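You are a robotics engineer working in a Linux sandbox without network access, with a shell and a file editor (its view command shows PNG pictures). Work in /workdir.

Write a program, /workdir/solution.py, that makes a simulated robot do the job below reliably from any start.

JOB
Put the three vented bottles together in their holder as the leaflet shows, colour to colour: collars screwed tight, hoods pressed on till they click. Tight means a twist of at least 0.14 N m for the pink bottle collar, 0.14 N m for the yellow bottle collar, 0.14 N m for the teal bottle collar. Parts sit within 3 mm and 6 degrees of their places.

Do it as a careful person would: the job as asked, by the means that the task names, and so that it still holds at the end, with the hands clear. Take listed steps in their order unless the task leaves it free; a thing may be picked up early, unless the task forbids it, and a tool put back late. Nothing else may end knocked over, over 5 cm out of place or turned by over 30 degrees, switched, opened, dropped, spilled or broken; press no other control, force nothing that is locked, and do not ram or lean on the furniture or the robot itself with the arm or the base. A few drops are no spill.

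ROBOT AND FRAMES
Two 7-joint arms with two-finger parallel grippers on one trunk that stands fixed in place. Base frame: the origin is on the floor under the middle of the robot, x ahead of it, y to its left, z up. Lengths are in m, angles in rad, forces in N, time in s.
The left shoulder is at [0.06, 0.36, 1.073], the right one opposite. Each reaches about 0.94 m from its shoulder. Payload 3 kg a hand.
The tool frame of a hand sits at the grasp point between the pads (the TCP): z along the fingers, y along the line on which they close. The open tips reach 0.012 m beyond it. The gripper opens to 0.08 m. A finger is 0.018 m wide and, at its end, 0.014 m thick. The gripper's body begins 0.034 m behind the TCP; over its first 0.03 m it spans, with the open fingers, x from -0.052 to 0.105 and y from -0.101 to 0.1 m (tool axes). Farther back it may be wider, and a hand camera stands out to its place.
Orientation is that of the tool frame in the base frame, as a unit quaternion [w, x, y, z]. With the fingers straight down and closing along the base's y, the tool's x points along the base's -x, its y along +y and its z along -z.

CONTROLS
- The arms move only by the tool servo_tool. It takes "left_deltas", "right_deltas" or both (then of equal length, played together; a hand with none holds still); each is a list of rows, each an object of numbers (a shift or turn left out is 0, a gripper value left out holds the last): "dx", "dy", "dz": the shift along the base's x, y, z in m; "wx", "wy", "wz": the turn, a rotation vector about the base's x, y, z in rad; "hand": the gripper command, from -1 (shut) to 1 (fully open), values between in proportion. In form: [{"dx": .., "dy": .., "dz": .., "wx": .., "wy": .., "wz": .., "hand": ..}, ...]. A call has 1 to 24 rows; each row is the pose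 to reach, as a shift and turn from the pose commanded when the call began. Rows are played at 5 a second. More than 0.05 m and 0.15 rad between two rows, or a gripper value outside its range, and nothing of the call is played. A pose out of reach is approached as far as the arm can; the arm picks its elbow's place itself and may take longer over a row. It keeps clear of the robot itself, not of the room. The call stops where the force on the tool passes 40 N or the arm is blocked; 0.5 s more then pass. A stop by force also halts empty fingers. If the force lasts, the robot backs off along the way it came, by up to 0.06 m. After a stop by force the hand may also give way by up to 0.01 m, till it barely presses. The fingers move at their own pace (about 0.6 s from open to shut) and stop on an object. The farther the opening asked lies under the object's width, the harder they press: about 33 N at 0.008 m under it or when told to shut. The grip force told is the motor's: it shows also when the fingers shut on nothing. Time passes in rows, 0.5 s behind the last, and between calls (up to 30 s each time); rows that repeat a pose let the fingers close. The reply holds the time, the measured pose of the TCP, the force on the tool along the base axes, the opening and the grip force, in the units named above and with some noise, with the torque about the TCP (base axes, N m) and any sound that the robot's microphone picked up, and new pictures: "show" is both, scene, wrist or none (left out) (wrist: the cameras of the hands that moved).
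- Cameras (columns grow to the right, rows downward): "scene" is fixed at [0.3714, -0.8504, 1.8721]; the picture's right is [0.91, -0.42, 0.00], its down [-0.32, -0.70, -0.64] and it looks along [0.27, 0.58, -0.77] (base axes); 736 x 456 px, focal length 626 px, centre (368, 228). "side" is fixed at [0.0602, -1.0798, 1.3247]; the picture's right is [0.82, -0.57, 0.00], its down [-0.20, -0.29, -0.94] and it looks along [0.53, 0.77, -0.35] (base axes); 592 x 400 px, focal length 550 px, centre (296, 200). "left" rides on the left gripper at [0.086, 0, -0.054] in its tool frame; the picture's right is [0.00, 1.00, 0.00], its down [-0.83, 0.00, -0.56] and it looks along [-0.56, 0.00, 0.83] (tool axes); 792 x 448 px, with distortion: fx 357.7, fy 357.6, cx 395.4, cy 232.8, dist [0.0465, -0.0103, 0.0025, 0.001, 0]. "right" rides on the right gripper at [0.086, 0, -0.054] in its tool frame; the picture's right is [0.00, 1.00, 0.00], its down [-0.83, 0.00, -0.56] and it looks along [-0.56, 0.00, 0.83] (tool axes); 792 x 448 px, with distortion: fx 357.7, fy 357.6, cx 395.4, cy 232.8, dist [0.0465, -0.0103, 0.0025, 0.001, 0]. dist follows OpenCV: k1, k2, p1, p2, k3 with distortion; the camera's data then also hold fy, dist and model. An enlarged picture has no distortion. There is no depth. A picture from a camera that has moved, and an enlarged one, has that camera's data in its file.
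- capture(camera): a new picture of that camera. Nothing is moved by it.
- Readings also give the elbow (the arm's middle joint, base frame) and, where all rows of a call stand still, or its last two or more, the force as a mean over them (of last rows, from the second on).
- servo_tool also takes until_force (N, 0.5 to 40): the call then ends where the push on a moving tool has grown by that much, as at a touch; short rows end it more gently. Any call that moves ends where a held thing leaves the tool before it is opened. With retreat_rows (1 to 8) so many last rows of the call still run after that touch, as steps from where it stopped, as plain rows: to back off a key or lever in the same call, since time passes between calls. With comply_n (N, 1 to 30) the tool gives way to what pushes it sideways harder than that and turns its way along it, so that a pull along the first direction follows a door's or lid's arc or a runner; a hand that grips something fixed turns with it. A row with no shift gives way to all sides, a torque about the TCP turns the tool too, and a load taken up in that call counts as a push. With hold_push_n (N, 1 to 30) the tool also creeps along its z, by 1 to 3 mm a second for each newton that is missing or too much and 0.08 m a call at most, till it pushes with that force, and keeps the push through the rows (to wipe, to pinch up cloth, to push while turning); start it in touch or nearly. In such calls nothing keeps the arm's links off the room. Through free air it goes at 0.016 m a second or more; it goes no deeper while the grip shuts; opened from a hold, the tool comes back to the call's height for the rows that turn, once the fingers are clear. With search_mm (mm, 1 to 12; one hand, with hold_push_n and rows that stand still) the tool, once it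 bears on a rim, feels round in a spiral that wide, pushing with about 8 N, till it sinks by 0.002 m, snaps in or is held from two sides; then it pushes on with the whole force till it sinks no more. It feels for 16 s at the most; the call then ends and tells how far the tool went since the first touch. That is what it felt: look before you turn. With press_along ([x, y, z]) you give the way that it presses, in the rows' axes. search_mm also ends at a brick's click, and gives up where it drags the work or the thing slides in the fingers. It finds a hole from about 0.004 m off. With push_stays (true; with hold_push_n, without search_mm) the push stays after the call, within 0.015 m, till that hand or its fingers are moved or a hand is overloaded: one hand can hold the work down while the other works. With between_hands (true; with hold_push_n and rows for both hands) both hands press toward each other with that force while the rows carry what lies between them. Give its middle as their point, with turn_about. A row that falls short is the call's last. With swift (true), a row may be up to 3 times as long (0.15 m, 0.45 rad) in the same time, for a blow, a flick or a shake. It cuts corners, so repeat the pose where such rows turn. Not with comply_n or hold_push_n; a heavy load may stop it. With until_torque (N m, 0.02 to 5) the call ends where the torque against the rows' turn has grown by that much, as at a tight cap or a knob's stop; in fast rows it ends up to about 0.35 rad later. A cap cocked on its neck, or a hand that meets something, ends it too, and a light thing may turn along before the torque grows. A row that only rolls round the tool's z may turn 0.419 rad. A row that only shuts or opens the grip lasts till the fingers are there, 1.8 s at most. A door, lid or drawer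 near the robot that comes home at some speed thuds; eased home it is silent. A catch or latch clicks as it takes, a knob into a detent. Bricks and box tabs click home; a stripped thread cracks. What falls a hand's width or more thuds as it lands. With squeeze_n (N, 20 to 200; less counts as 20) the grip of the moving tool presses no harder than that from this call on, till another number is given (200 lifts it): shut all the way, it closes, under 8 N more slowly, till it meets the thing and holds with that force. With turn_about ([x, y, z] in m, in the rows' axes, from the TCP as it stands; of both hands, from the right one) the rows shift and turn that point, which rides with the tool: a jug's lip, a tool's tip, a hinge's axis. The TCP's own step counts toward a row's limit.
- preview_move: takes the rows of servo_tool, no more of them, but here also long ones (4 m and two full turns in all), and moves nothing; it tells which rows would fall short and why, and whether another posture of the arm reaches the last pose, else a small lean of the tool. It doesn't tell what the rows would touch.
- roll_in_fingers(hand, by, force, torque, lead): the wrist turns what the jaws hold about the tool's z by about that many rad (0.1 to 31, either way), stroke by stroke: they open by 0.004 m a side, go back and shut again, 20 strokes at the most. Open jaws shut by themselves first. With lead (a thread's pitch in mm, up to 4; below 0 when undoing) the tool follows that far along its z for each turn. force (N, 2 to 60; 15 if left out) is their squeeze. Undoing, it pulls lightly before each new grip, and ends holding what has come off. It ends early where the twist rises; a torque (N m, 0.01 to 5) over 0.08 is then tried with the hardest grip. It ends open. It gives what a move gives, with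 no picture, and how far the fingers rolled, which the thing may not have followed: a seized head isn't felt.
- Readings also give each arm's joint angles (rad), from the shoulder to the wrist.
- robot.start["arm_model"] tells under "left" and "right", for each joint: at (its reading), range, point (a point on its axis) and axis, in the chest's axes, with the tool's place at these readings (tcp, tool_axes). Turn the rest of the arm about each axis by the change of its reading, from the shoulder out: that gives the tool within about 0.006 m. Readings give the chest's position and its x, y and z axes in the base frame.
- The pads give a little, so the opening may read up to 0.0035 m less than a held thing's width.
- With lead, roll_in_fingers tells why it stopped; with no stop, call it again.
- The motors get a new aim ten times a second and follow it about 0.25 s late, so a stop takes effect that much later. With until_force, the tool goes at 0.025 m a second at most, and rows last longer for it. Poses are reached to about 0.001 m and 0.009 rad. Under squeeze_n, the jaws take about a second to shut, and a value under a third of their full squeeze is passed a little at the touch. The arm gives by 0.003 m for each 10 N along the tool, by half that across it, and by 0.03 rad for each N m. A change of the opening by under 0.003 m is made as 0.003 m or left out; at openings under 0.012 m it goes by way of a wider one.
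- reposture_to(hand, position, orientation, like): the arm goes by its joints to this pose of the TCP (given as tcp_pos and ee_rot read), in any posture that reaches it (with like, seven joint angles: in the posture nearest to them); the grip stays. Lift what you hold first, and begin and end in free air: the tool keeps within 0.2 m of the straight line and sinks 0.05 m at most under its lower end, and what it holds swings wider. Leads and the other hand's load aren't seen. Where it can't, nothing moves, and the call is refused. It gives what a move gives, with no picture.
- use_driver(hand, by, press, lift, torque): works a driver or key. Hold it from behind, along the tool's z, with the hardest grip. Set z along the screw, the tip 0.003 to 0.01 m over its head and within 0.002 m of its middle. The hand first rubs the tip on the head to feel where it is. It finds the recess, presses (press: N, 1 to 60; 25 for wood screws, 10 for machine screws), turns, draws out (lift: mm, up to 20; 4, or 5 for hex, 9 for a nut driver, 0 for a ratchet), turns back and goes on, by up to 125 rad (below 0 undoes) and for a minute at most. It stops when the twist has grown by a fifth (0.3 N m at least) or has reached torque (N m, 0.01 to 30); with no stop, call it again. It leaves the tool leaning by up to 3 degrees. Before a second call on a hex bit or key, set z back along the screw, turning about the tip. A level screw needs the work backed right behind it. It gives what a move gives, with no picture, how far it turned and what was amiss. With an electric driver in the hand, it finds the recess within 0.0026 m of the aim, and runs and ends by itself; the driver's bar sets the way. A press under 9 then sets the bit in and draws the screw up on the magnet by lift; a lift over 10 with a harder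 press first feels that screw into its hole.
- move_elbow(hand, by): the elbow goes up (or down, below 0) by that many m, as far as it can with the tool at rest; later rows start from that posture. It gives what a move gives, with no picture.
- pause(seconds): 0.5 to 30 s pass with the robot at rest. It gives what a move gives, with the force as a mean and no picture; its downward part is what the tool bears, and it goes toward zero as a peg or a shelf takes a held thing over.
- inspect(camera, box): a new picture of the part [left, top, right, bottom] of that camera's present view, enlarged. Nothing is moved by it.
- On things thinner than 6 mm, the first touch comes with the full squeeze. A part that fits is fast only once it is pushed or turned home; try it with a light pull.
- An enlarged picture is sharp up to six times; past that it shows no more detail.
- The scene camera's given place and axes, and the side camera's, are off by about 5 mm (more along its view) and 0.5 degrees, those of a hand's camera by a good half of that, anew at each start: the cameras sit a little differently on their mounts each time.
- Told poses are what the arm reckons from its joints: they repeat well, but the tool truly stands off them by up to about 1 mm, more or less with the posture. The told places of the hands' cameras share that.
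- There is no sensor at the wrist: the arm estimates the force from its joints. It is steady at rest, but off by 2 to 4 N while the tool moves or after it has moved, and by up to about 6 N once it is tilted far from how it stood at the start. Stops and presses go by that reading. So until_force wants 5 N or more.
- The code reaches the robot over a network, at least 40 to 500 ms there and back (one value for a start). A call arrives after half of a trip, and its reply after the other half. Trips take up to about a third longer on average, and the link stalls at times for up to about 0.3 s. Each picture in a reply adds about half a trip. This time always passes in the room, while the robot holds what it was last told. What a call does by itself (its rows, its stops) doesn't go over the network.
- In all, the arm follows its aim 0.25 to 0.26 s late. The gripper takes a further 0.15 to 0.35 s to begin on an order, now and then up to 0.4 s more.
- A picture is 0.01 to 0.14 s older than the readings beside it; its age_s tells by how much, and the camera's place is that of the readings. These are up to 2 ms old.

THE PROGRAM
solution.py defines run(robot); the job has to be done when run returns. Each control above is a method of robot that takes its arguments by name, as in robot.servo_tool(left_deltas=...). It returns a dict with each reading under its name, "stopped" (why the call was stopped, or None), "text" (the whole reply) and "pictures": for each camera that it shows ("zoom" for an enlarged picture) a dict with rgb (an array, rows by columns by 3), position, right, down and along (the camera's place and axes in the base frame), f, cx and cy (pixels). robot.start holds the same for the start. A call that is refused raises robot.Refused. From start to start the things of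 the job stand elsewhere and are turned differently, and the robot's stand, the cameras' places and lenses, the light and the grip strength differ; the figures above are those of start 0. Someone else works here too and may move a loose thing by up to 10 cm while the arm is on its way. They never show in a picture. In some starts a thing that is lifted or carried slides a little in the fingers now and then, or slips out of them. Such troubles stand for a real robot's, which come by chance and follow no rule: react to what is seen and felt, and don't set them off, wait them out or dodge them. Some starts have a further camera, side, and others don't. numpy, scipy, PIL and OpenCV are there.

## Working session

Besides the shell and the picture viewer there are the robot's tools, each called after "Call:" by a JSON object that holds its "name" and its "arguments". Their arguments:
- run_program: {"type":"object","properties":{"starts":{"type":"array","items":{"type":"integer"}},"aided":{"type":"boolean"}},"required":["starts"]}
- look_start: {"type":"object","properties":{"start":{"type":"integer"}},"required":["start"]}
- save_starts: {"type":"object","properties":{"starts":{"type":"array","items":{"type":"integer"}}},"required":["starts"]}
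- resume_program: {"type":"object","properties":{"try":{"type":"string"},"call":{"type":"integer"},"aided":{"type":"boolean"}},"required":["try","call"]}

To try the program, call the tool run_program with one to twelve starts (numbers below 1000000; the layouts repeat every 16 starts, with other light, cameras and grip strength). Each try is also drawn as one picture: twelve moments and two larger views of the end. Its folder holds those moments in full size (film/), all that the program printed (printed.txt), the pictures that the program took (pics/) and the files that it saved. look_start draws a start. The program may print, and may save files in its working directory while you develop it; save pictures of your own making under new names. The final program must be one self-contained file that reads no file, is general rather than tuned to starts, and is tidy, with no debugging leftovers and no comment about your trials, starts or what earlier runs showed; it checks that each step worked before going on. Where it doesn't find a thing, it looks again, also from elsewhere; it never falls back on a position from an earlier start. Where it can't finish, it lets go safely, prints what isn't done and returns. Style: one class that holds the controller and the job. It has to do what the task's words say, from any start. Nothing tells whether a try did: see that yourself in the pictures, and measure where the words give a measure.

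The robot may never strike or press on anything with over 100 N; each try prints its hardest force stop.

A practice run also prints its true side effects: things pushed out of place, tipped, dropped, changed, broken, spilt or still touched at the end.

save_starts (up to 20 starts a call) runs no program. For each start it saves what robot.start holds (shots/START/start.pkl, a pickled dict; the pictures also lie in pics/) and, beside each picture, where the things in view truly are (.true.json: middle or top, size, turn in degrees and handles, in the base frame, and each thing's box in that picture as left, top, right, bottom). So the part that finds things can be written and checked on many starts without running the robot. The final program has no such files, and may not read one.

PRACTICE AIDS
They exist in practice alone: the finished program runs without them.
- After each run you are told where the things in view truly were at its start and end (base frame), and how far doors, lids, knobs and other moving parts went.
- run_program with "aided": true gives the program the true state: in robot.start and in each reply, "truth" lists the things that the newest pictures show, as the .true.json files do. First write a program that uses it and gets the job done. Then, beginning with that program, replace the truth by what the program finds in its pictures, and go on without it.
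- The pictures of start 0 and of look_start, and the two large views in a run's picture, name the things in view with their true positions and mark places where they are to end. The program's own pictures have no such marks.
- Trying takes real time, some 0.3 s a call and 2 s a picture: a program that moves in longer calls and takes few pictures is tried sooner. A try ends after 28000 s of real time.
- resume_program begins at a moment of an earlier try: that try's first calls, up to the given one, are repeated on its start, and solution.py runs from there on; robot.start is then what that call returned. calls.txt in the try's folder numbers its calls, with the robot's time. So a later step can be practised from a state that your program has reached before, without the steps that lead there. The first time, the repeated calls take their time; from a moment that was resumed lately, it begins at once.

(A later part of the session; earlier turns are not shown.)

```bash
cd /workdir/dev; ls; wc -l *.py; cat build.sh; cat head.py vconst.py
```

```text
aid.py
base.py
build.sh
colstat.py
colstat2.py
core.py
drops.py
ed.py
exp1.py
head.py
log.py
mkresume.py
motion.py
moves.py
off.py
old
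plan.py
rep.sh
show.py
skills.py
survey.py
t_any.py
t_cal.py
t_d.py
t_find.py
t_h.py
t_held.py
t_plan.py
t_prof.py
t_prof2.py
t_v.py
util.py
v1
vconst.py
vision.py
x_draw.py
x_drop.py
x_probe.py
x_res.py
    99 aid.py
    36 base.py
    17 colstat.py
    50 colstat2.py
  1514 core.py
    22 drops.py
     6 ed.py
    35 exp1.py
    93 head.py
    54 log.py
    18 mkresume.py
   115 motion.py
    15 moves.py
    30 off.py
   276 plan.py
     8 show.py
   375 skills.py
   315 survey.py
    18 t_any.py
    34 t_cal.py
    12 t_d.py
    32 t_find.py
    11 t_h.py
    18 t_held.py
    20 t_plan.py
    12 t_prof.py
    49 t_prof2.py
    11 t_v.py
    34 util.py
    32 vconst.py
   309 vision.py
    21 x_draw.py
    32 x_drop.py
    17 x_probe.py
    15 x_res.py
  3755 total
#!/bin/bash
# build.sh [extra.py]  -> dev build with logging
cd /workdir/dev
python3 - "$@" <<'PY'
import sys
s=open('head.py').read().replace('\n\nclass Setback','\n'+open('vconst.py').read()+'\nclass Setback')
for p in ('motion','vision','survey','plan','skills'): s+=open(p+'.py').read()
open('core.py','w').write(s)
s+=open('log.py').read()
for p in sys.argv[1:]: s+=open(p).read()
open('../solution.py','w').write(s)
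PY
python3 -m pyflakes ../solution.py 2>/dev/null || python3 -m py_compile ../solution.py
"""Assemble three vented bottles in their holder, in the order of the leaflet."""
from contextlib import suppress
from functools import cache
from itertools import islice, permutations, product
from types import SimpleNamespace as Record

import cv2
import numpy as np
from scipy.optimize import least_squares
from scipy.spatial.transform import Rotation

HANDS = ("left", "right")
SIDE = {"left": 1.0, "right": -1.0}
COLOURS = ("pink", "yellow", "teal")
STEPS = ("bottle", "vent", "teat", "collar", "hood")
UP = np.array([0.0, 0.0, 1.0])

# The arm: shoulder to wrist at full stretch, and the wrist's offsets from the TCP.
ARM_LENGTH, WRIST_BACK, WRIST_ASIDE = 0.719, 0.207, 0.088
# Turn of the hand from the line shoulder-TCP that the last joint allows with a margin.
YAW_RANGE = {"left": (-3.3, 1.6), "right": (-1.6, 3.3)}
TILTS = np.radians([0, 5, 10, -10, 15, 20, -20, 25, 30, -30, 35, 40, -40, 45, -45, 50, -50, 55, -55, 60, -60])
# A hand's camera in tool axes, and the direction in which it sees best past the fingers.
CAMERA_AT, CAMERA_AIM = np.array([0.086, 0.0, -0.054]), np.array([-0.47, 0.0, 0.883])

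# Furniture of the job; heights count from the table top.
TABLE = 0.74
HOLDER_SIZE, HOLDER_TOP = (0.105, 0.275), 0.036
WELL_PITCH, WELL_BACK, DOT_FRONT = 0.09, 0.012, 0.035
TRAYS = ((("vent", "teat", "collar"), (0.268, 0.238)), (("bottle", "hood"), (0.268, 0.198)))
TRAY_FLOOR, TRAY_RIM = 0.004, 0.014
RACK_SIZE, RACK_TOP, RACK_PLATE, RACK_PITCH = (0.25, 0.056), 0.057, 0.004, 0.085
LEAFLET_BACK, LEAFLET_WIDTH = 0.14, 0.46
TRAVEL = 0.195

# Each part is round; its origin is the middle of the face that it stands on.
# seat: height of the origin in the holder; entry: way down over what is there already;
# middle: height of its coloured patch; bulk: stacked cylinders (radius, bottom, top);
# grip: height of the pads' contact; gap: jaw opening to approach with;
# held: openings that mean it is in the jaws; pinches: other places to take it (height, radius);
# rights: leans, in degrees, from which it settles upright; rests: leans at which it can lie.
PARTS = {
    "bottle": Record(seat=0.008, entry=0.028, middle=0.058, bulk=((0.026, 0.0, 0.074), (0.02, 0.074, 0.086)),
                     grip=0.080, gap=0.058, held=(0.035, 0.043), squeeze=30, rights=(0,), rests=(90,),
                     pinches=((0.058, 0.0255), (0.04, 0.0255), (0.08, 0.021), (0.02, 0.0255))),
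    "vent": Record(seat=0.094, entry=0.048, middle=-0.002,
                   bulk=((0.004, -0.048, 0.0), (0.0196, 0.0, 0.002), (0.009, 0.0, 0.0135)),
                   grip=0.011, gap=0.034, held=(0.014, 0.021), squeeze=25, rights=(), rests=(72, 90, 137),
                   pinches=((-0.018, 0.006), (-0.03, 0.006), (0.012, 0.01), (-0.042, 0.006))),
    "teat": Record(seat=0.096, entry=0.014, middle=0.011,
                   bulk=((0.0195, 0.0, 0.003), (0.016, 0.0, 0.018), (0.006, 0.0, 0.034)),
                   grip=0.029, gap=0.028, held=(0.003, 0.013), squeeze=20, rights=(0, 10, 20, 30, 40), rests=(118,),
                   pinches=((0.031, 0.008), (0.027, 0.011), (0.023, 0.014), (0.018, 0.016), (0.012, 0.018),
                            (0.004, 0.0195))),
    "collar": Record(seat=0.089, entry=0.041, middle=0.0105, bulk=((0.0255, 0.0, 0.021),),
                     grip=0.010, gap=0.062, held=(0.046, 0.054), squeeze=30, rights=(0, 10, 20, 30, 40), rests=(87,),
                     pinches=((0.009, 0.0255), (0.014, 0.0255), (0.005, 0.0255))),
    "hood": Record(seat=0.1025, entry=0.028, middle=0.016, bulk=((0.025, 0.0, 0.036),),
                   grip=0.012, gap=0.063, held=(0.043, 0.053), squeeze=20, rights=(0, 10, 20, 30, 38), rests=(122,),
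                   pinches=((0.009, 0.025), (0.016, 0.025))),
}
# How far a collar runs down its thread, in m and in rad.
COLLAR_TRAVEL, COLLAR_TURN = 0.004, 9.2
# How often the job turns to one part before it gives that part up.
TRIES = 24
# The cost of a plan that can't be carried out.
NO_WAY = 1e3


class Setback(Exception):
    """A step did not work out as expected; the job looks again and retries."""


class BottleJob:
    """The robot's controller and the job."""

    def __init__(self, robot):
        self.robot = robot
        self.readings = dict(robot.start)
        self.aim = {hand: self.pose(hand) for hand in HANDS}
        self.shoulder = {hand: np.array(robot.start["arm_model"][hand]["point"][0])
                         + robot.start["chest position"] for hand in HANDS}
        self.gains = {hand: np.ones(3, np.float32) for hand in HANDS}
        self.mounts = {hand: np.zeros(6) for hand in HANDS}
        self.clicked = self.fell = False
        self.busy, self.load = HANDS[0], None
        self.bad_poses = []
        self.holder = self.layout = None
        self.slots = {}
        self.trays = []
        self.rack = None
        self.parts = []

# Colours, once a picture is balanced on the table top: soft boxes of hue, saturation and
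# least brightness. The boxes for GLARE catch what strong light has washed out.
TABLE_TINT = np.array([0.86, 1.0, 0.865])
LIT, GLARE, ANY_HUE = (15, 35), (215, 230), (-2, -1, 400, 401)
CREAM = ((24, 32, 58, 72), (0.08, 0.14, 0.34, 0.41), LIT)
TINTS = {
    "pink": [((305, 320, 356, 365), (0.14, 0.26, 0.7, 0.8), LIT), ((290, 305, 356, 365), (0.06, 0.12, 1, 2), GLARE)],
    "yellow": [((33, 38, 60, 68), (0.57, 0.65, 1, 2), LIT), ((40.5, 43, 60, 68), (0.33, 0.45, 1, 2), LIT),
               ((40, 43, 62, 70), (0.22, 0.28, 1, 2), GLARE)],
    "teal": [((155, 167, 184, 191), (0.22, 0.34, 1, 2), LIT)],
    "blue": [((184, 194, 224, 232), (0.16, 0.3, 1, 2), LIT), ((174, 180, 224, 232), (0.05, 0.11, 0.3, 0.36), GLARE)],
    "cream": [CREAM],
    "pale": [CREAM, (ANY_HUE, (-2, -1, 0.14, 0.2), GLARE)],
    "table": [((72, 88, 145, 160), (0.06, 0.1, 0.24, 0.3), LIT)],
    "glass": [(ANY_HUE, (-2, -1, 0.09, 0.13), (70, 100))],
}
# Outlines of the round parts as convex pieces, each a list of (radius, height).
PROFILES = {
    "dot": [[(0.010, 0.0)]],
    "bottle": [[(0.023, 0.0), (0.025, 0.003), (0.0253, 0.066), (0.021, 0.074)], [(0.02, 0.074), (0.02, 0.086)]],
    "vent": [[(0.0196, 0.0), (0.0196, 0.0018)], [(0.0087, 0.0018), (0.0087, 0.0128)]],
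    "tube": [[(0.0037, -0.048), (0.0037, 0.0)]],
    "teat": [[(0.0195, 0.0), (0.0195, 0.002)],
             [(0.016, 0.002), (0.016, 0.009), (0.0137, 0.015), (0.0088, 0.020)],
             [(0.0055, 0.020), (0.0055, 0.0306), (0.002, 0.033)]],
    "collar": [[(0.0252, 0.0), (0.0254, 0.015), (0.0245, 0.016)], [(0.0215, 0.016), (0.0215, 0.0207)]],
    "hood": [[(0.0247, 0.0), (0.0249, 0.019), (0.0239, 0.025), (0.022, 0.030), (0.015, 0.034), (0.008, 0.036)]],
}
BAND = [(0.0257, 0.0518), (0.0257, 0.065)]

# The open ends of hollow parts: radius, height and the way along the axis that they face.
MOUTHS = {"collar": ((0.016, 0.0207, 1), (0.0203, 0.0, -1)), "hood": ((0.0224, 0.0, -1),)}
```

```bash
cd /workdir/dev; cat motion.py plan.py
```

```text
    # ------------------------------------------------------------------ motion

    @staticmethod
    def attitude(yaw, tilt=0.0):
        """Tool axes for level jaws: fingers down, leaning forward by tilt, turned by yaw."""
        c, s, ct, st = np.cos(yaw), np.sin(yaw), np.cos(tilt), np.sin(tilt)
        return np.array([[-c * ct, -s, c * st], [-s * ct, c, s * st], [-st, 0.0, -ct]])

    def pose(self, hand):
        w, x, y, z = self.readings[hand + "_ee_rot"]
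        return np.array(self.readings[hand + "_tcp_pos"]), Rotation.from_quat([x, y, z, w]).as_matrix()

    def opening(self, hand):
        return self.readings[hand + "_opening"]

    def bearing(self, hand, point):
        return np.arctan2(point[1] - self.shoulder[hand][1], point[0] - self.shoulder[hand][0])

    def unwind(self, hand, point, yaw):
        """The same yaw, counted so that it lies in the last joint's range."""
        middle = self.bearing(hand, point) + np.mean(YAW_RANGE[hand])
        return middle + (yaw - middle + np.pi) % (2 * np.pi) - np.pi

    def angles(self, hand):
        """Yaw and tilt of the commanded pose."""
        point, axes = self.aim[hand]
        return self.unwind(hand, point, np.arctan2(-axes[0, 1], axes[1, 1])), np.arctan2(-axes[2, 0], -axes[2, 2])

    def rows(self, hand, poses):
        point, axes = self.aim[hand]
        deltas = [np.r_[p - point, Rotation.from_matrix(r @ axes.T).as_rotvec()] for p, r in poses]
        return [dict(zip(("dx", "dy", "dz", "wx", "wy", "wz"), delta.tolist())) for delta in deltas]

    def servo(self, hand, poses, gap=None, **options):
        """Play one call through the given poses and keep track of the commanded pose."""
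        rows = self.rows(hand, poses)
        if gap is not None:
            rows = [dict(row, hand=gap / 0.04 - 1) for row in rows]
        try:
            reply = self.robot.servo_tool(**{hand + "_deltas": rows}, **options)
        except self.robot.Refused as refusal:
            raise Setback(str(refusal)) from refusal
        self.readings.update(reply)
        self.clicked |= "snap" in reply["text"]
        measured, asked = self.pose(hand), poses[-1]
        miss = measured[0] - asked[0]
        twist = Rotation.from_matrix(measured[1] @ asked[1].T).as_rotvec()
        if reply["stopped"] or "hold_push_n" in options or np.linalg.norm(np.r_[miss, twist / 8]) > 0.004:
            self.aim[hand] = measured
        else:
            self.aim[hand] = asked[0] + 0.3 * miss, Rotation.from_rotvec(0.3 * twist).as_matrix() @ asked[1]
        return reply

    def move(self, hand, *goals, gap=None, step=0.04, **options):
        """Go in straight lines through goals (point, yaw, tilt); returns why it stopped, if it did."""
        here = np.r_[self.aim[hand][0], self.angles(hand), 0.0]
        here[5] = np.arcsin(self.aim[hand][1][2, 1])
        poses = []
        for point, yaw, tilt in goals:
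            there = np.r_[point, yaw, tilt, 0.0]
            count = int(max(np.linalg.norm((there - here)[:3]) / step, np.abs(there - here)[3:].sum() / 0.14)) + 1
            for x, y, z, turn, lean, roll in np.linspace(here, there, count + 1)[1:]:
                rolled = Rotation.from_rotvec(roll * np.array([np.cos(turn), np.sin(turn), 0.0])).as_matrix()
                poses.append((np.array([x, y, z]), rolled @ self.attitude(turn, lean)))
            here = there
        for first in range(0, len(poses), 24):
            stopped = self.servo(hand, poses[first:first + 24], gap, **options)["stopped"]
            if stopped:
                return stopped
        return None

    def arrive(self, hand, *goals, **options):
        """Move through goals; a last one that is blocked or out of reach is noted as a bad pose."""
        point, wanted = goals[-1][0], self.attitude(*goals[-1][1:])
        for way in (goals, goals[-1:]):
            stopped = self.move(hand, *way, **options)
            if stopped:
                break
            there, axes = self.pose(hand)
            if np.linalg.norm(there - point) < 0.004 and np.trace(axes.T @ wanted) > 2.996:
                return
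            self.note("again", miss=there - point, trace=np.trace(axes.T @ wanted))
        self.bad_poses.append((hand, point, wanted))
        raise Setback(stopped or "the arm fell short")

    def shift(self, hand, by, **options):
        return self.move(hand, (self.aim[hand][0] + by, *self.angles(hand)), **options)

    def travel(self, hand, point, yaw, tilt, gap=None):
        """Rise to the travel height, cross over and come down to the pose."""
        start, (yaw0, tilt0) = self.aim[hand][0], self.angles(hand)
        height = TABLE + TRAVEL + 0.07 * max(abs(tilt) - 0.3, abs(tilt0) - 0.3, 0)
        goals = []
        if np.linalg.norm((point - start)[:2]) > 0.02 or abs(yaw - yaw0) + abs(tilt - tilt0) > 0.1:
            if start[2] < height - 0.01:
                goals.append((np.r_[start[:2], height], yaw0, tilt0))
            if point[2] < height - 0.01:
                goals.append((np.r_[point[:2], height], yaw, tilt))
        stopped = self.move(hand, *goals, (point, yaw, tilt), gap=gap)
        if stopped:
            raise Setback(stopped)

    def jaws(self, hand, gap, **options):
        return self.servo(hand, [self.aim[hand]], gap, **options)

    def park(self, hand):
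        """Take the hand out of the other's way."""
        point = np.r_[self.shoulder[hand][:2] + [0.36, 0.08 * SIDE[hand]], TABLE + 0.3]
        if np.linalg.norm(self.aim[hand][0] - point) > 0.03:
            self.travel(hand, point, 0.0, 0.0)

    def take_turn(self, hand):
        self.busy = hand
        self.park(HANDS[1 - HANDS.index(hand)])

    # ---------------------------------------------------------------- planning

    def stack(self, well):
        return sorted((part for part in self.parts if part.well == well), key=lambda part: STEPS.index(part.kind))

    def obstacles(self, skip=()):
        """All that stands about, as rounded boxes: x, y, yaw, half sizes, radius, bottom, top."""
        def box(frame, along, across, half_x, half_y, bottom, top):
            x, y, _ = frame.at + frame.axes @ (along, across, 0)
            return x, y, np.arctan2(frame.axes[1, 0], frame.axes[0, 0]), half_x, half_y, 0, TABLE + bottom, TABLE + top

        holder = self.footing(self.holder)
        boxes = [box(holder, 0, 0, 2, 2, -1, 0), box(holder, 0, 0, *np.divide(HOLDER_SIZE, 2), -1, HOLDER_TOP)]
        boxes += [box(self.layout, LEAFLET_BACK + 0.12 + 0.03 * step, 0, 0.15, LEAFLET_WIDTH / 2, -1, 0.05 * step)
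                  for step in range(1, 7)]
        for tray in self.trays:
            x, y = np.divide(tray.size, 2)
            boxes.append(box(tray, 0, 0, x, y, -1, TRAY_FLOOR - 0.001))
            for side in (-1, 1):
                boxes += [box(tray, side * (x - 0.003), 0, 0.003, y, -1, TRAY_RIM),
                          box(tray, 0, side * (y - 0.003), x, 0.003, -1, TRAY_RIM)]
        x, y = np.divide(RACK_SIZE, 2)
        boxes.append(box(self.rack, 0, 0, x, y, RACK_TOP - RACK_PLATE, RACK_TOP))
        boxes += [box(self.rack, side * (x - 0.003), 0, 0.003, y, -1, RACK_TOP) for side in (-1, 1)]
        return np.concatenate([boxes] + [self.bulk(part) for part in self.parts
                                         if not part.astray and not any(part is other for other in skip)])

    def bulk(self, part):
        """The rounded boxes that a part takes up."""
        boxes, aslant = [], np.hypot(*part.axes[:2, 2])
        for radius, bottom, top in PARTS[part.kind].bulk:
            ends = part.at + np.outer((bottom, top), part.axes[:, 2])
            x, y, _ = ends[1] - ends[0]
            boxes.append((*ends.mean(axis=0)[:2], np.arctan2(y, x), np.hypot(x, y) / 2, 0, radius,
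                          ends[:, 2].min() - radius * aslant, ends[:, 2].max() + radius * aslant))
        return np.array(boxes)

    @staticmethod
    @cache
    def hand_hull(gap):
        """Points on the fingers, body, camera and wrist, in tool axes."""
        points = [(x, side * (gap / 2 + y * (0.014 + 0.0004 * (12 - 1000 * z) * (z < 0))), z)
                  for side in (-1, 1) for x in (-0.009, 0.009) for y in (0, 0.5, 1)
                  for z in np.linspace(0.012, -0.03, 8)]
        points += [(x, y, -0.034) for x in np.linspace(-0.03, 0.03, 5) for y in np.linspace(-0.1, 0.1, 15)]
        points += [(x, 0, -0.034) for x in np.linspace(-0.025, 0.025, 11)]
        points += [(x, y, z) for x, z in ((-0.052, -0.043), (0.06, -0.036), (0.075, -0.036), (0.09, -0.036),
                                          (0.105, -0.036)) for y in np.linspace(-0.025, 0.025, 4)]
        points += [(x, y, -0.064) for x in (-0.052, 0.105) for y in (-0.025, 0, 0.025)]
        points += [(0.06 * np.cos(turn), 0.06 * np.sin(turn), z) for z in (-0.12, -0.18, -0.24) for turn in range(6)]
        return np.array(points)

    @staticmethod
    def clearance(points, boxes):
        """Least distance from the points to the boxes; negative inside one."""
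        low, high = points.min(axis=0) - 0.05, points.max(axis=0) + 0.05
        reach = (np.hypot(boxes[:, 3], boxes[:, 4]) + boxes[:, 5])[:, None]
        near = ((boxes[:, :2] + reach > low[:2]) & (boxes[:, :2] - reach < high[:2])).all(axis=1)
        x, y, yaw, half_x, half_y, radius, bottom, top = boxes[near].T
        dx, dy, z = points[:, :1] - x, points[:, 1:2] - y, points[:, 2:]
        along = np.abs(dx * np.cos(yaw) + dy * np.sin(yaw)) - half_x
        across = np.abs(dy * np.cos(yaw) - dx * np.sin(yaw)) - half_y
        aside = np.where((along < 0) & (across < 0), np.maximum(along, across),
                         np.hypot(np.maximum(along, 0), np.maximum(across, 0))) - radius
        return np.maximum(aside, np.maximum(z - top, bottom - z)).min(initial=1.0)

    def slack(self, hand, point, axes):
        """How far the arm is from full stretch in this pose."""
        lever = self.shoulder[hand] - point + WRIST_BACK * axes[:, 2]
        along = lever @ axes[:, 2]
        return ARM_LENGTH - np.hypot(np.linalg.norm(lever - along * axes[:, 2]) - WRIST_ASIDE, along)

    def grasp_point(self, part, yaw, tilt):
        """The TCP that puts the pads on a part's axis, their corners no lower along it than when upright."""
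        axes, axis = self.attitude(yaw, tilt), part.axes[:, 2]
        height = PARTS[part.kind].grip + 0.006 * (abs(axis @ axes[:, 2]) - 1) + 0.009 * abs(axis @ axes[:, 0])
        return part.at + height * axis - 0.006 * axes[:, 2]

    def pose_cost(self, hand, point, axes, gap, boxes):
        """What speaks against a pose and the way to it along the fingers: stretch, tight places, failures."""
        slack = self.slack(hand, point, axes)
        if slack < 0.005:
            return np.inf
        hull = self.hand_hull(gap) @ axes.T + point
        room = self.clearance(np.concatenate([hull - back * axes[:, 2] for back in (0, 0.02, 0.045, 0.075)]), boxes)
        if room < 0.001:
            return np.inf
        failures = sum(hand == other and np.linalg.norm(point - there) < 0.03 and np.trace(axes.T @ turned) > 2.9
                       for other, there, turned in self.bad_poses)
        return (max(0.03 - slack, 0) / 0.018) ** 2 + (max(0.0065 - room, 0) / 0.003) ** 2 + 3 * failures

    def stance(self, hand, part, slant, boxes):
        """The best yaw and tilt in which a hand takes a part with its fingers aslant to the part's axis."""
        lean, heading = self.lean(part), np.arctan2(part.axes[1, 2], part.axes[0, 2])
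        low, high = self.bearing(hand, part.at) + np.array(YAW_RANGE[hand])
        if lean < 0.15:
            choices = [(yaw, slant) for yaw in np.arange(low, high + 0.01, 0.1)]
        else:
            choices = [(self.unwind(hand, part.at, heading), slant - lean),
                       (self.unwind(hand, part.at, heading + np.pi), slant + lean)]
        best = Record(cost=np.inf)
        for yaw, tilt in sorted(choices, key=lambda choice: abs(choice[0])):
            cost = 0.25 * abs(yaw) + 0.5 * (tilt / 0.26) ** 2
            if cost < best.cost and low <= yaw <= high + 0.01 and abs(tilt) < 1.1:
                cost += self.pose_cost(hand, self.grasp_point(part, yaw, tilt), self.attitude(yaw, tilt),
                                       PARTS[part.kind].gap, boxes)
                if cost < best.cost:
                    best = Record(cost=cost, yaw=yaw, tilt=tilt)
        return best

    def plan(self, loose):
        """The next carry for these parts of a kind: straight to a well, or first to a place in between."""
        kind = loose[0].kind
        wells, spot = self.open_wells(kind), self.free_spot(kind)
        places = {index: (part, [part]) for index, part in enumerate(loose)}
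        places.update({well: (self.thing(kind, None, self.seat(kind, well)), self.stack(well)) for well in wells})
        places["spot"] = (self.thing(kind, None, spot), [])
        awkward = [index for index, part in enumerate(loose)
                   if self.ways_out(part) or self.lean(part) > (1.6 if kind == "vent" else 0.7)]

        @cache
        def stance(place, hand, slant):
            return self.stance(hand, places[place][0], slant, self.obstacles(places[place][1]))

        def carry(start, end):
            best = Record(cost=NO_WAY)
            for slant, hand in product(TILTS, () if start in awkward else HANDS):
                if 0.5 * (slant / 0.26) ** 2 < best.cost and stance(start, hand, slant).cost < best.cost:
                    pick, put = stance(start, hand, slant), stance(end, hand, slant)
                    if pick.cost + put.cost < best.cost:
                        best = Record(cost=pick.cost + put.cost, hand=hand, pick=pick, put=put,
                                      goal=places[end][0].at, well=None if end == "spot" else end)
            return best

        plans = {}
        for (index, part), well in product(enumerate(loose), wells):
            if part.colour in (None, well):
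                plan = carry(index, well)
                if plan.cost > 2.0 and np.linalg.norm(spot - part.at) > 0.01:
                    relay = carry(index, "spot")
                    relay.cost += carry("spot", well).cost + 2.0
                    plan = min(plan, relay, key=lambda option: option.cost)
                plan.part, plans[index, well] = part, plan
        count = len({well for _, well in plans}) if loose[0].colour else min(len(loose), len(wells))
        matchings = [[plans.get(pair) for pair in zip(order, chosen)]
                     for order in permutations(range(len(loose)), count) for chosen in permutations(wells, count)]
        matching = min((m for m in matchings if all(m)), key=lambda m: sum(plan.cost for plan in m))
        return min(matching, key=lambda option: option.cost)

    def open_wells(self, kind):
        """The wells that wait for a part of this kind."""
        return [well for well in COLOURS
                if [part.fast for part in self.stack(well)] == [True] * STEPS.index(kind)]

    def free_spot(self, kind=None, skip=()):
        """Where a part can wait: a vent in an empty hole of the rack, the others where both hands reach."""
        if kind == "vent":
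            holes = [self.rack.at + self.rack.axes @ (step * RACK_PITCH, 0, RACK_TOP) for step in (0, -1, 1)]
            return min(holes, key=lambda hole: sum(np.linalg.norm(part.at - hole) < 0.03 and not part.astray
                                                   for part in self.parts))
        boxes = self.obstacles(skip)
        spots = [self.layout.at + self.layout.axes @ (back, left, 0)
                 for back in (-0.125, -0.16) for left in np.linspace(-0.08, 0.08, 9)]
        return min(spots, key=lambda spot: abs(spot[1]) - 3 * spot[0]
                   - 100 * min(self.clearance(spot[None] + 0.003 * UP, boxes[boxes[:, 7] > TABLE + 0.004]), 0.05))

    def ways_out(self, part):
        """The shifts that free a part from under the rack's plate: into the tray, or out over its rim."""
        x, y, z = ((self.body(part) - self.rack.at) @ self.rack.axes).T
        edge, across = RACK_SIZE[1] / 2, self.rack.axes[:, 1]
        if z.max() > RACK_TOP + 0.004 or not ((np.abs(x) < RACK_SIZE[0] / 2) & (np.abs(y) < edge + 0.003)).any():
            return []
        return [(edge + 0.007 - y.min()) * across + 0.002 * UP, -(edge + 0.007 + y.max()) * across + 0.012 * UP]

    def grasps(self, part):
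        """The ways to pinch a part as it lies, the simplest first; slant is the tilt that would make it upright."""
        axis, body, options = part.axes[:, 2], self.body(part), []
        heading, aslant, along = np.arctan2(axis[1], axis[0]), np.hypot(*axis[:2]), (body - part.at) @ axis
        places = list(product(enumerate(PARTS[part.kind].pinches), (0.004, 0.007, 0.01)))
        for hand, turn, tilt in product(HANDS, np.radians(range(0, 360, 15)), np.radians(range(-60, 46, 5))):
            yaw, skew = self.unwind(hand, part.at, heading + turn), abs(np.sin(turn)) * aslant
            if not YAW_RANGE[hand][0] < yaw - self.bearing(hand, part.at) < YAW_RANGE[hand][1]:
                continue
            ahead = self.attitude(yaw, tilt)[:, 2]
            slant = (tilt + np.copysign(self.lean(part), np.cos(turn)) + np.pi) % (2 * np.pi) - np.pi
            for (rank, (height, radius)), depth in places:
                point = part.at + height * axis - depth * ahead
                gap = 2 * (radius * np.sqrt(1 - skew ** 2) + skew * max(along.max() - height, height - along.min())) + 0.012
                if gap < 0.08 and point @ ahead - (body @ ahead).min() < 0.031:
                    cost = 0.5 * abs(tilt) + 0.15 * abs(yaw) + 0.3 * rank + (150 * depth) ** 2 + 12 * skew
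                    options.append(Record(part=part, hand=hand, point=point, yaw=yaw, tilt=tilt, slant=slant,
                                          height=height, depth=depth, gap=round(gap, 3), cost=cost))
        return sorted(options, key=lambda grasp: grasp.cost)

    def plan_draw(self, part):
        """How to pinch a part under the rack's plate and slide it out, all the way or part of it."""
        boxes, ways, best = self.obstacles([part]), self.ways_out(part), Record(cost=np.inf)
        for grasp in self.grasps(part):
            if grasp.cost > best.cost:
                break
            axes = self.attitude(grasp.yaw, grasp.tilt)
            start = grasp.cost + self.pose_cost(grasp.hand, grasp.point, axes, grasp.gap, boxes)
            for way, share in product(ways, (1.0, 0.6)):
                cost = start + 2 * (1 - share) + 40 * np.linalg.norm(way)
                for step in (share, share / 2):
                    if cost < best.cost:
                        cost += self.pose_cost(grasp.hand, grasp.point + step * way, axes, grasp.gap, boxes) / 2
                if cost < best.cost:
                    best = Record(**{**vars(grasp), "cost": cost, "way": share * way})
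        if best.cost == np.inf:
            raise Setback("no hand reaches it under the rack")
        return best

    def plan_release(self, grasp, spot, boxes, limit):
        """How to let go of a pinched part at a spot: so that it settles upright, or at least lies better."""
        hand, kind, shape, best = grasp.hand, grasp.part.kind, PARTS[grasp.part.kind], Record(cost=limit)
        for degrees in shape.rights + shape.rests:
            lean, lying = np.copysign(np.radians(degrees), grasp.slant), degrees in shape.rests
            tilt, axis = grasp.slant - lean, np.array([np.sin(lean), 0.0, np.cos(lean)])
            axes, body = self.attitude(0.0, tilt), self.body(self.thing(kind, None, np.zeros(3), self.frame(axis)))
            reach = grasp.height * axis - grasp.depth * axes[:, 2] - (body[:, 0].mean(), 0, body[:, 2].min())
            drop = max(0.005 - (self.hand_hull(grasp.gap) @ axes[2]).min() - reach[2], 0.0)
            if (not -1.5 < tilt < 1.0 or drop > (0.002 if kind == "bottle" else 0.006 if lying else 0.025)
                    or abs(lean) > self.lean(grasp.part) + 0.4):
                continue
            for turn in np.arange(*YAW_RANGE[hand], 0.2):
                yaw, outward = self.bearing(hand, spot) + turn, np.cos(turn) * np.sign(tilt)
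                cost = (2 * abs(lean) + 80 * drop + 0.1 * abs(yaw) + tilt ** 2 * (1.3 - outward)
                        + lying * (8 + np.cos(turn) * np.sign(lean)))
                if cost < best.cost and (abs(tilt) < 1.05 or outward > 0.6):
                    point = spot + reach[0] * np.array([np.cos(yaw), np.sin(yaw), 0.0]) + (reach[2] + drop) * UP
                    cost += self.pose_cost(hand, point, self.attitude(yaw, tilt), grasp.gap, boxes)
                    if cost < best.cost:
                        best = Record(cost=cost, point=point, yaw=yaw, tilt=tilt, spot=spot, degrees=degrees)
        return best

    def plan_righting(self, part):
        """How to bring a fallen or hemmed-in part to the free spot; if no hand gets at it, a neighbour goes first."""
        loose = [other for other in self.parts if other is part or not (
            other.well or other.astray or other.kind == "vent" or self.ways_out(other))]
        for mover in sorted(loose, key=lambda other: np.linalg.norm(other.at - part.at)):
            if self.clearance(self.body(part), self.bulk(mover)) > 0.035:
                continue
            boxes, spot, best = self.obstacles([mover]), self.free_spot(skip=[mover]), Record(cost=NO_WAY)
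            for grasp in self.grasps(mover):
                if grasp.cost > best.cost:
                    break
                cost = grasp.cost + self.pose_cost(grasp.hand, grasp.point, self.attitude(grasp.yaw, grasp.tilt),
                                                   grasp.gap, boxes)
                if cost < best.cost:
                    release = self.plan_release(grasp, spot, boxes, best.cost - cost)
                    if hasattr(release, "point"):
                        best = Record(**{**vars(grasp), "cost": cost + release.cost, "release": release})
            if best.cost < NO_WAY:
                return best
        raise Setback("no hand gets at it")

    def plan_strokes(self, collar):
        """Hand, tilt and range of yaw for the longest easy strokes round a collar."""
        boxes, best = self.obstacles(self.stack(collar.well)), Record(cost=np.inf)
        for tilt, hand in product(np.radians([0, 3, 6, 9, 12, 16, 20]), HANDS):
            if 8 * tilt + 1 > best.cost:
                break
            yaws = self.bearing(hand, collar.at) + np.arange(YAW_RANGE[hand][0], YAW_RANGE[hand][1] + 0.01, 0.1)
            costs = np.array([self.pose_cost(hand, self.grasp_point(collar, yaw, tilt), self.attitude(yaw, tilt),
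                                             PARTS["collar"].gap, boxes) for yaw in yaws])
            for low in range(len(yaws)):
                for high in range(low + 6, min(low + 27, len(yaws))):
                    cost = (costs[low:high + 1].max() + 8 * tilt + 3.0 / (yaws[high] - yaws[low])
                            + 0.2 * abs(yaws[high] + yaws[low]))
                    if cost < best.cost:
                        best = Record(cost=cost, hand=hand, tilt=tilt, start=yaws[high], end=yaws[low])
        if best.cost == np.inf:
            raise Setback("no hand can turn it")
        return best
```

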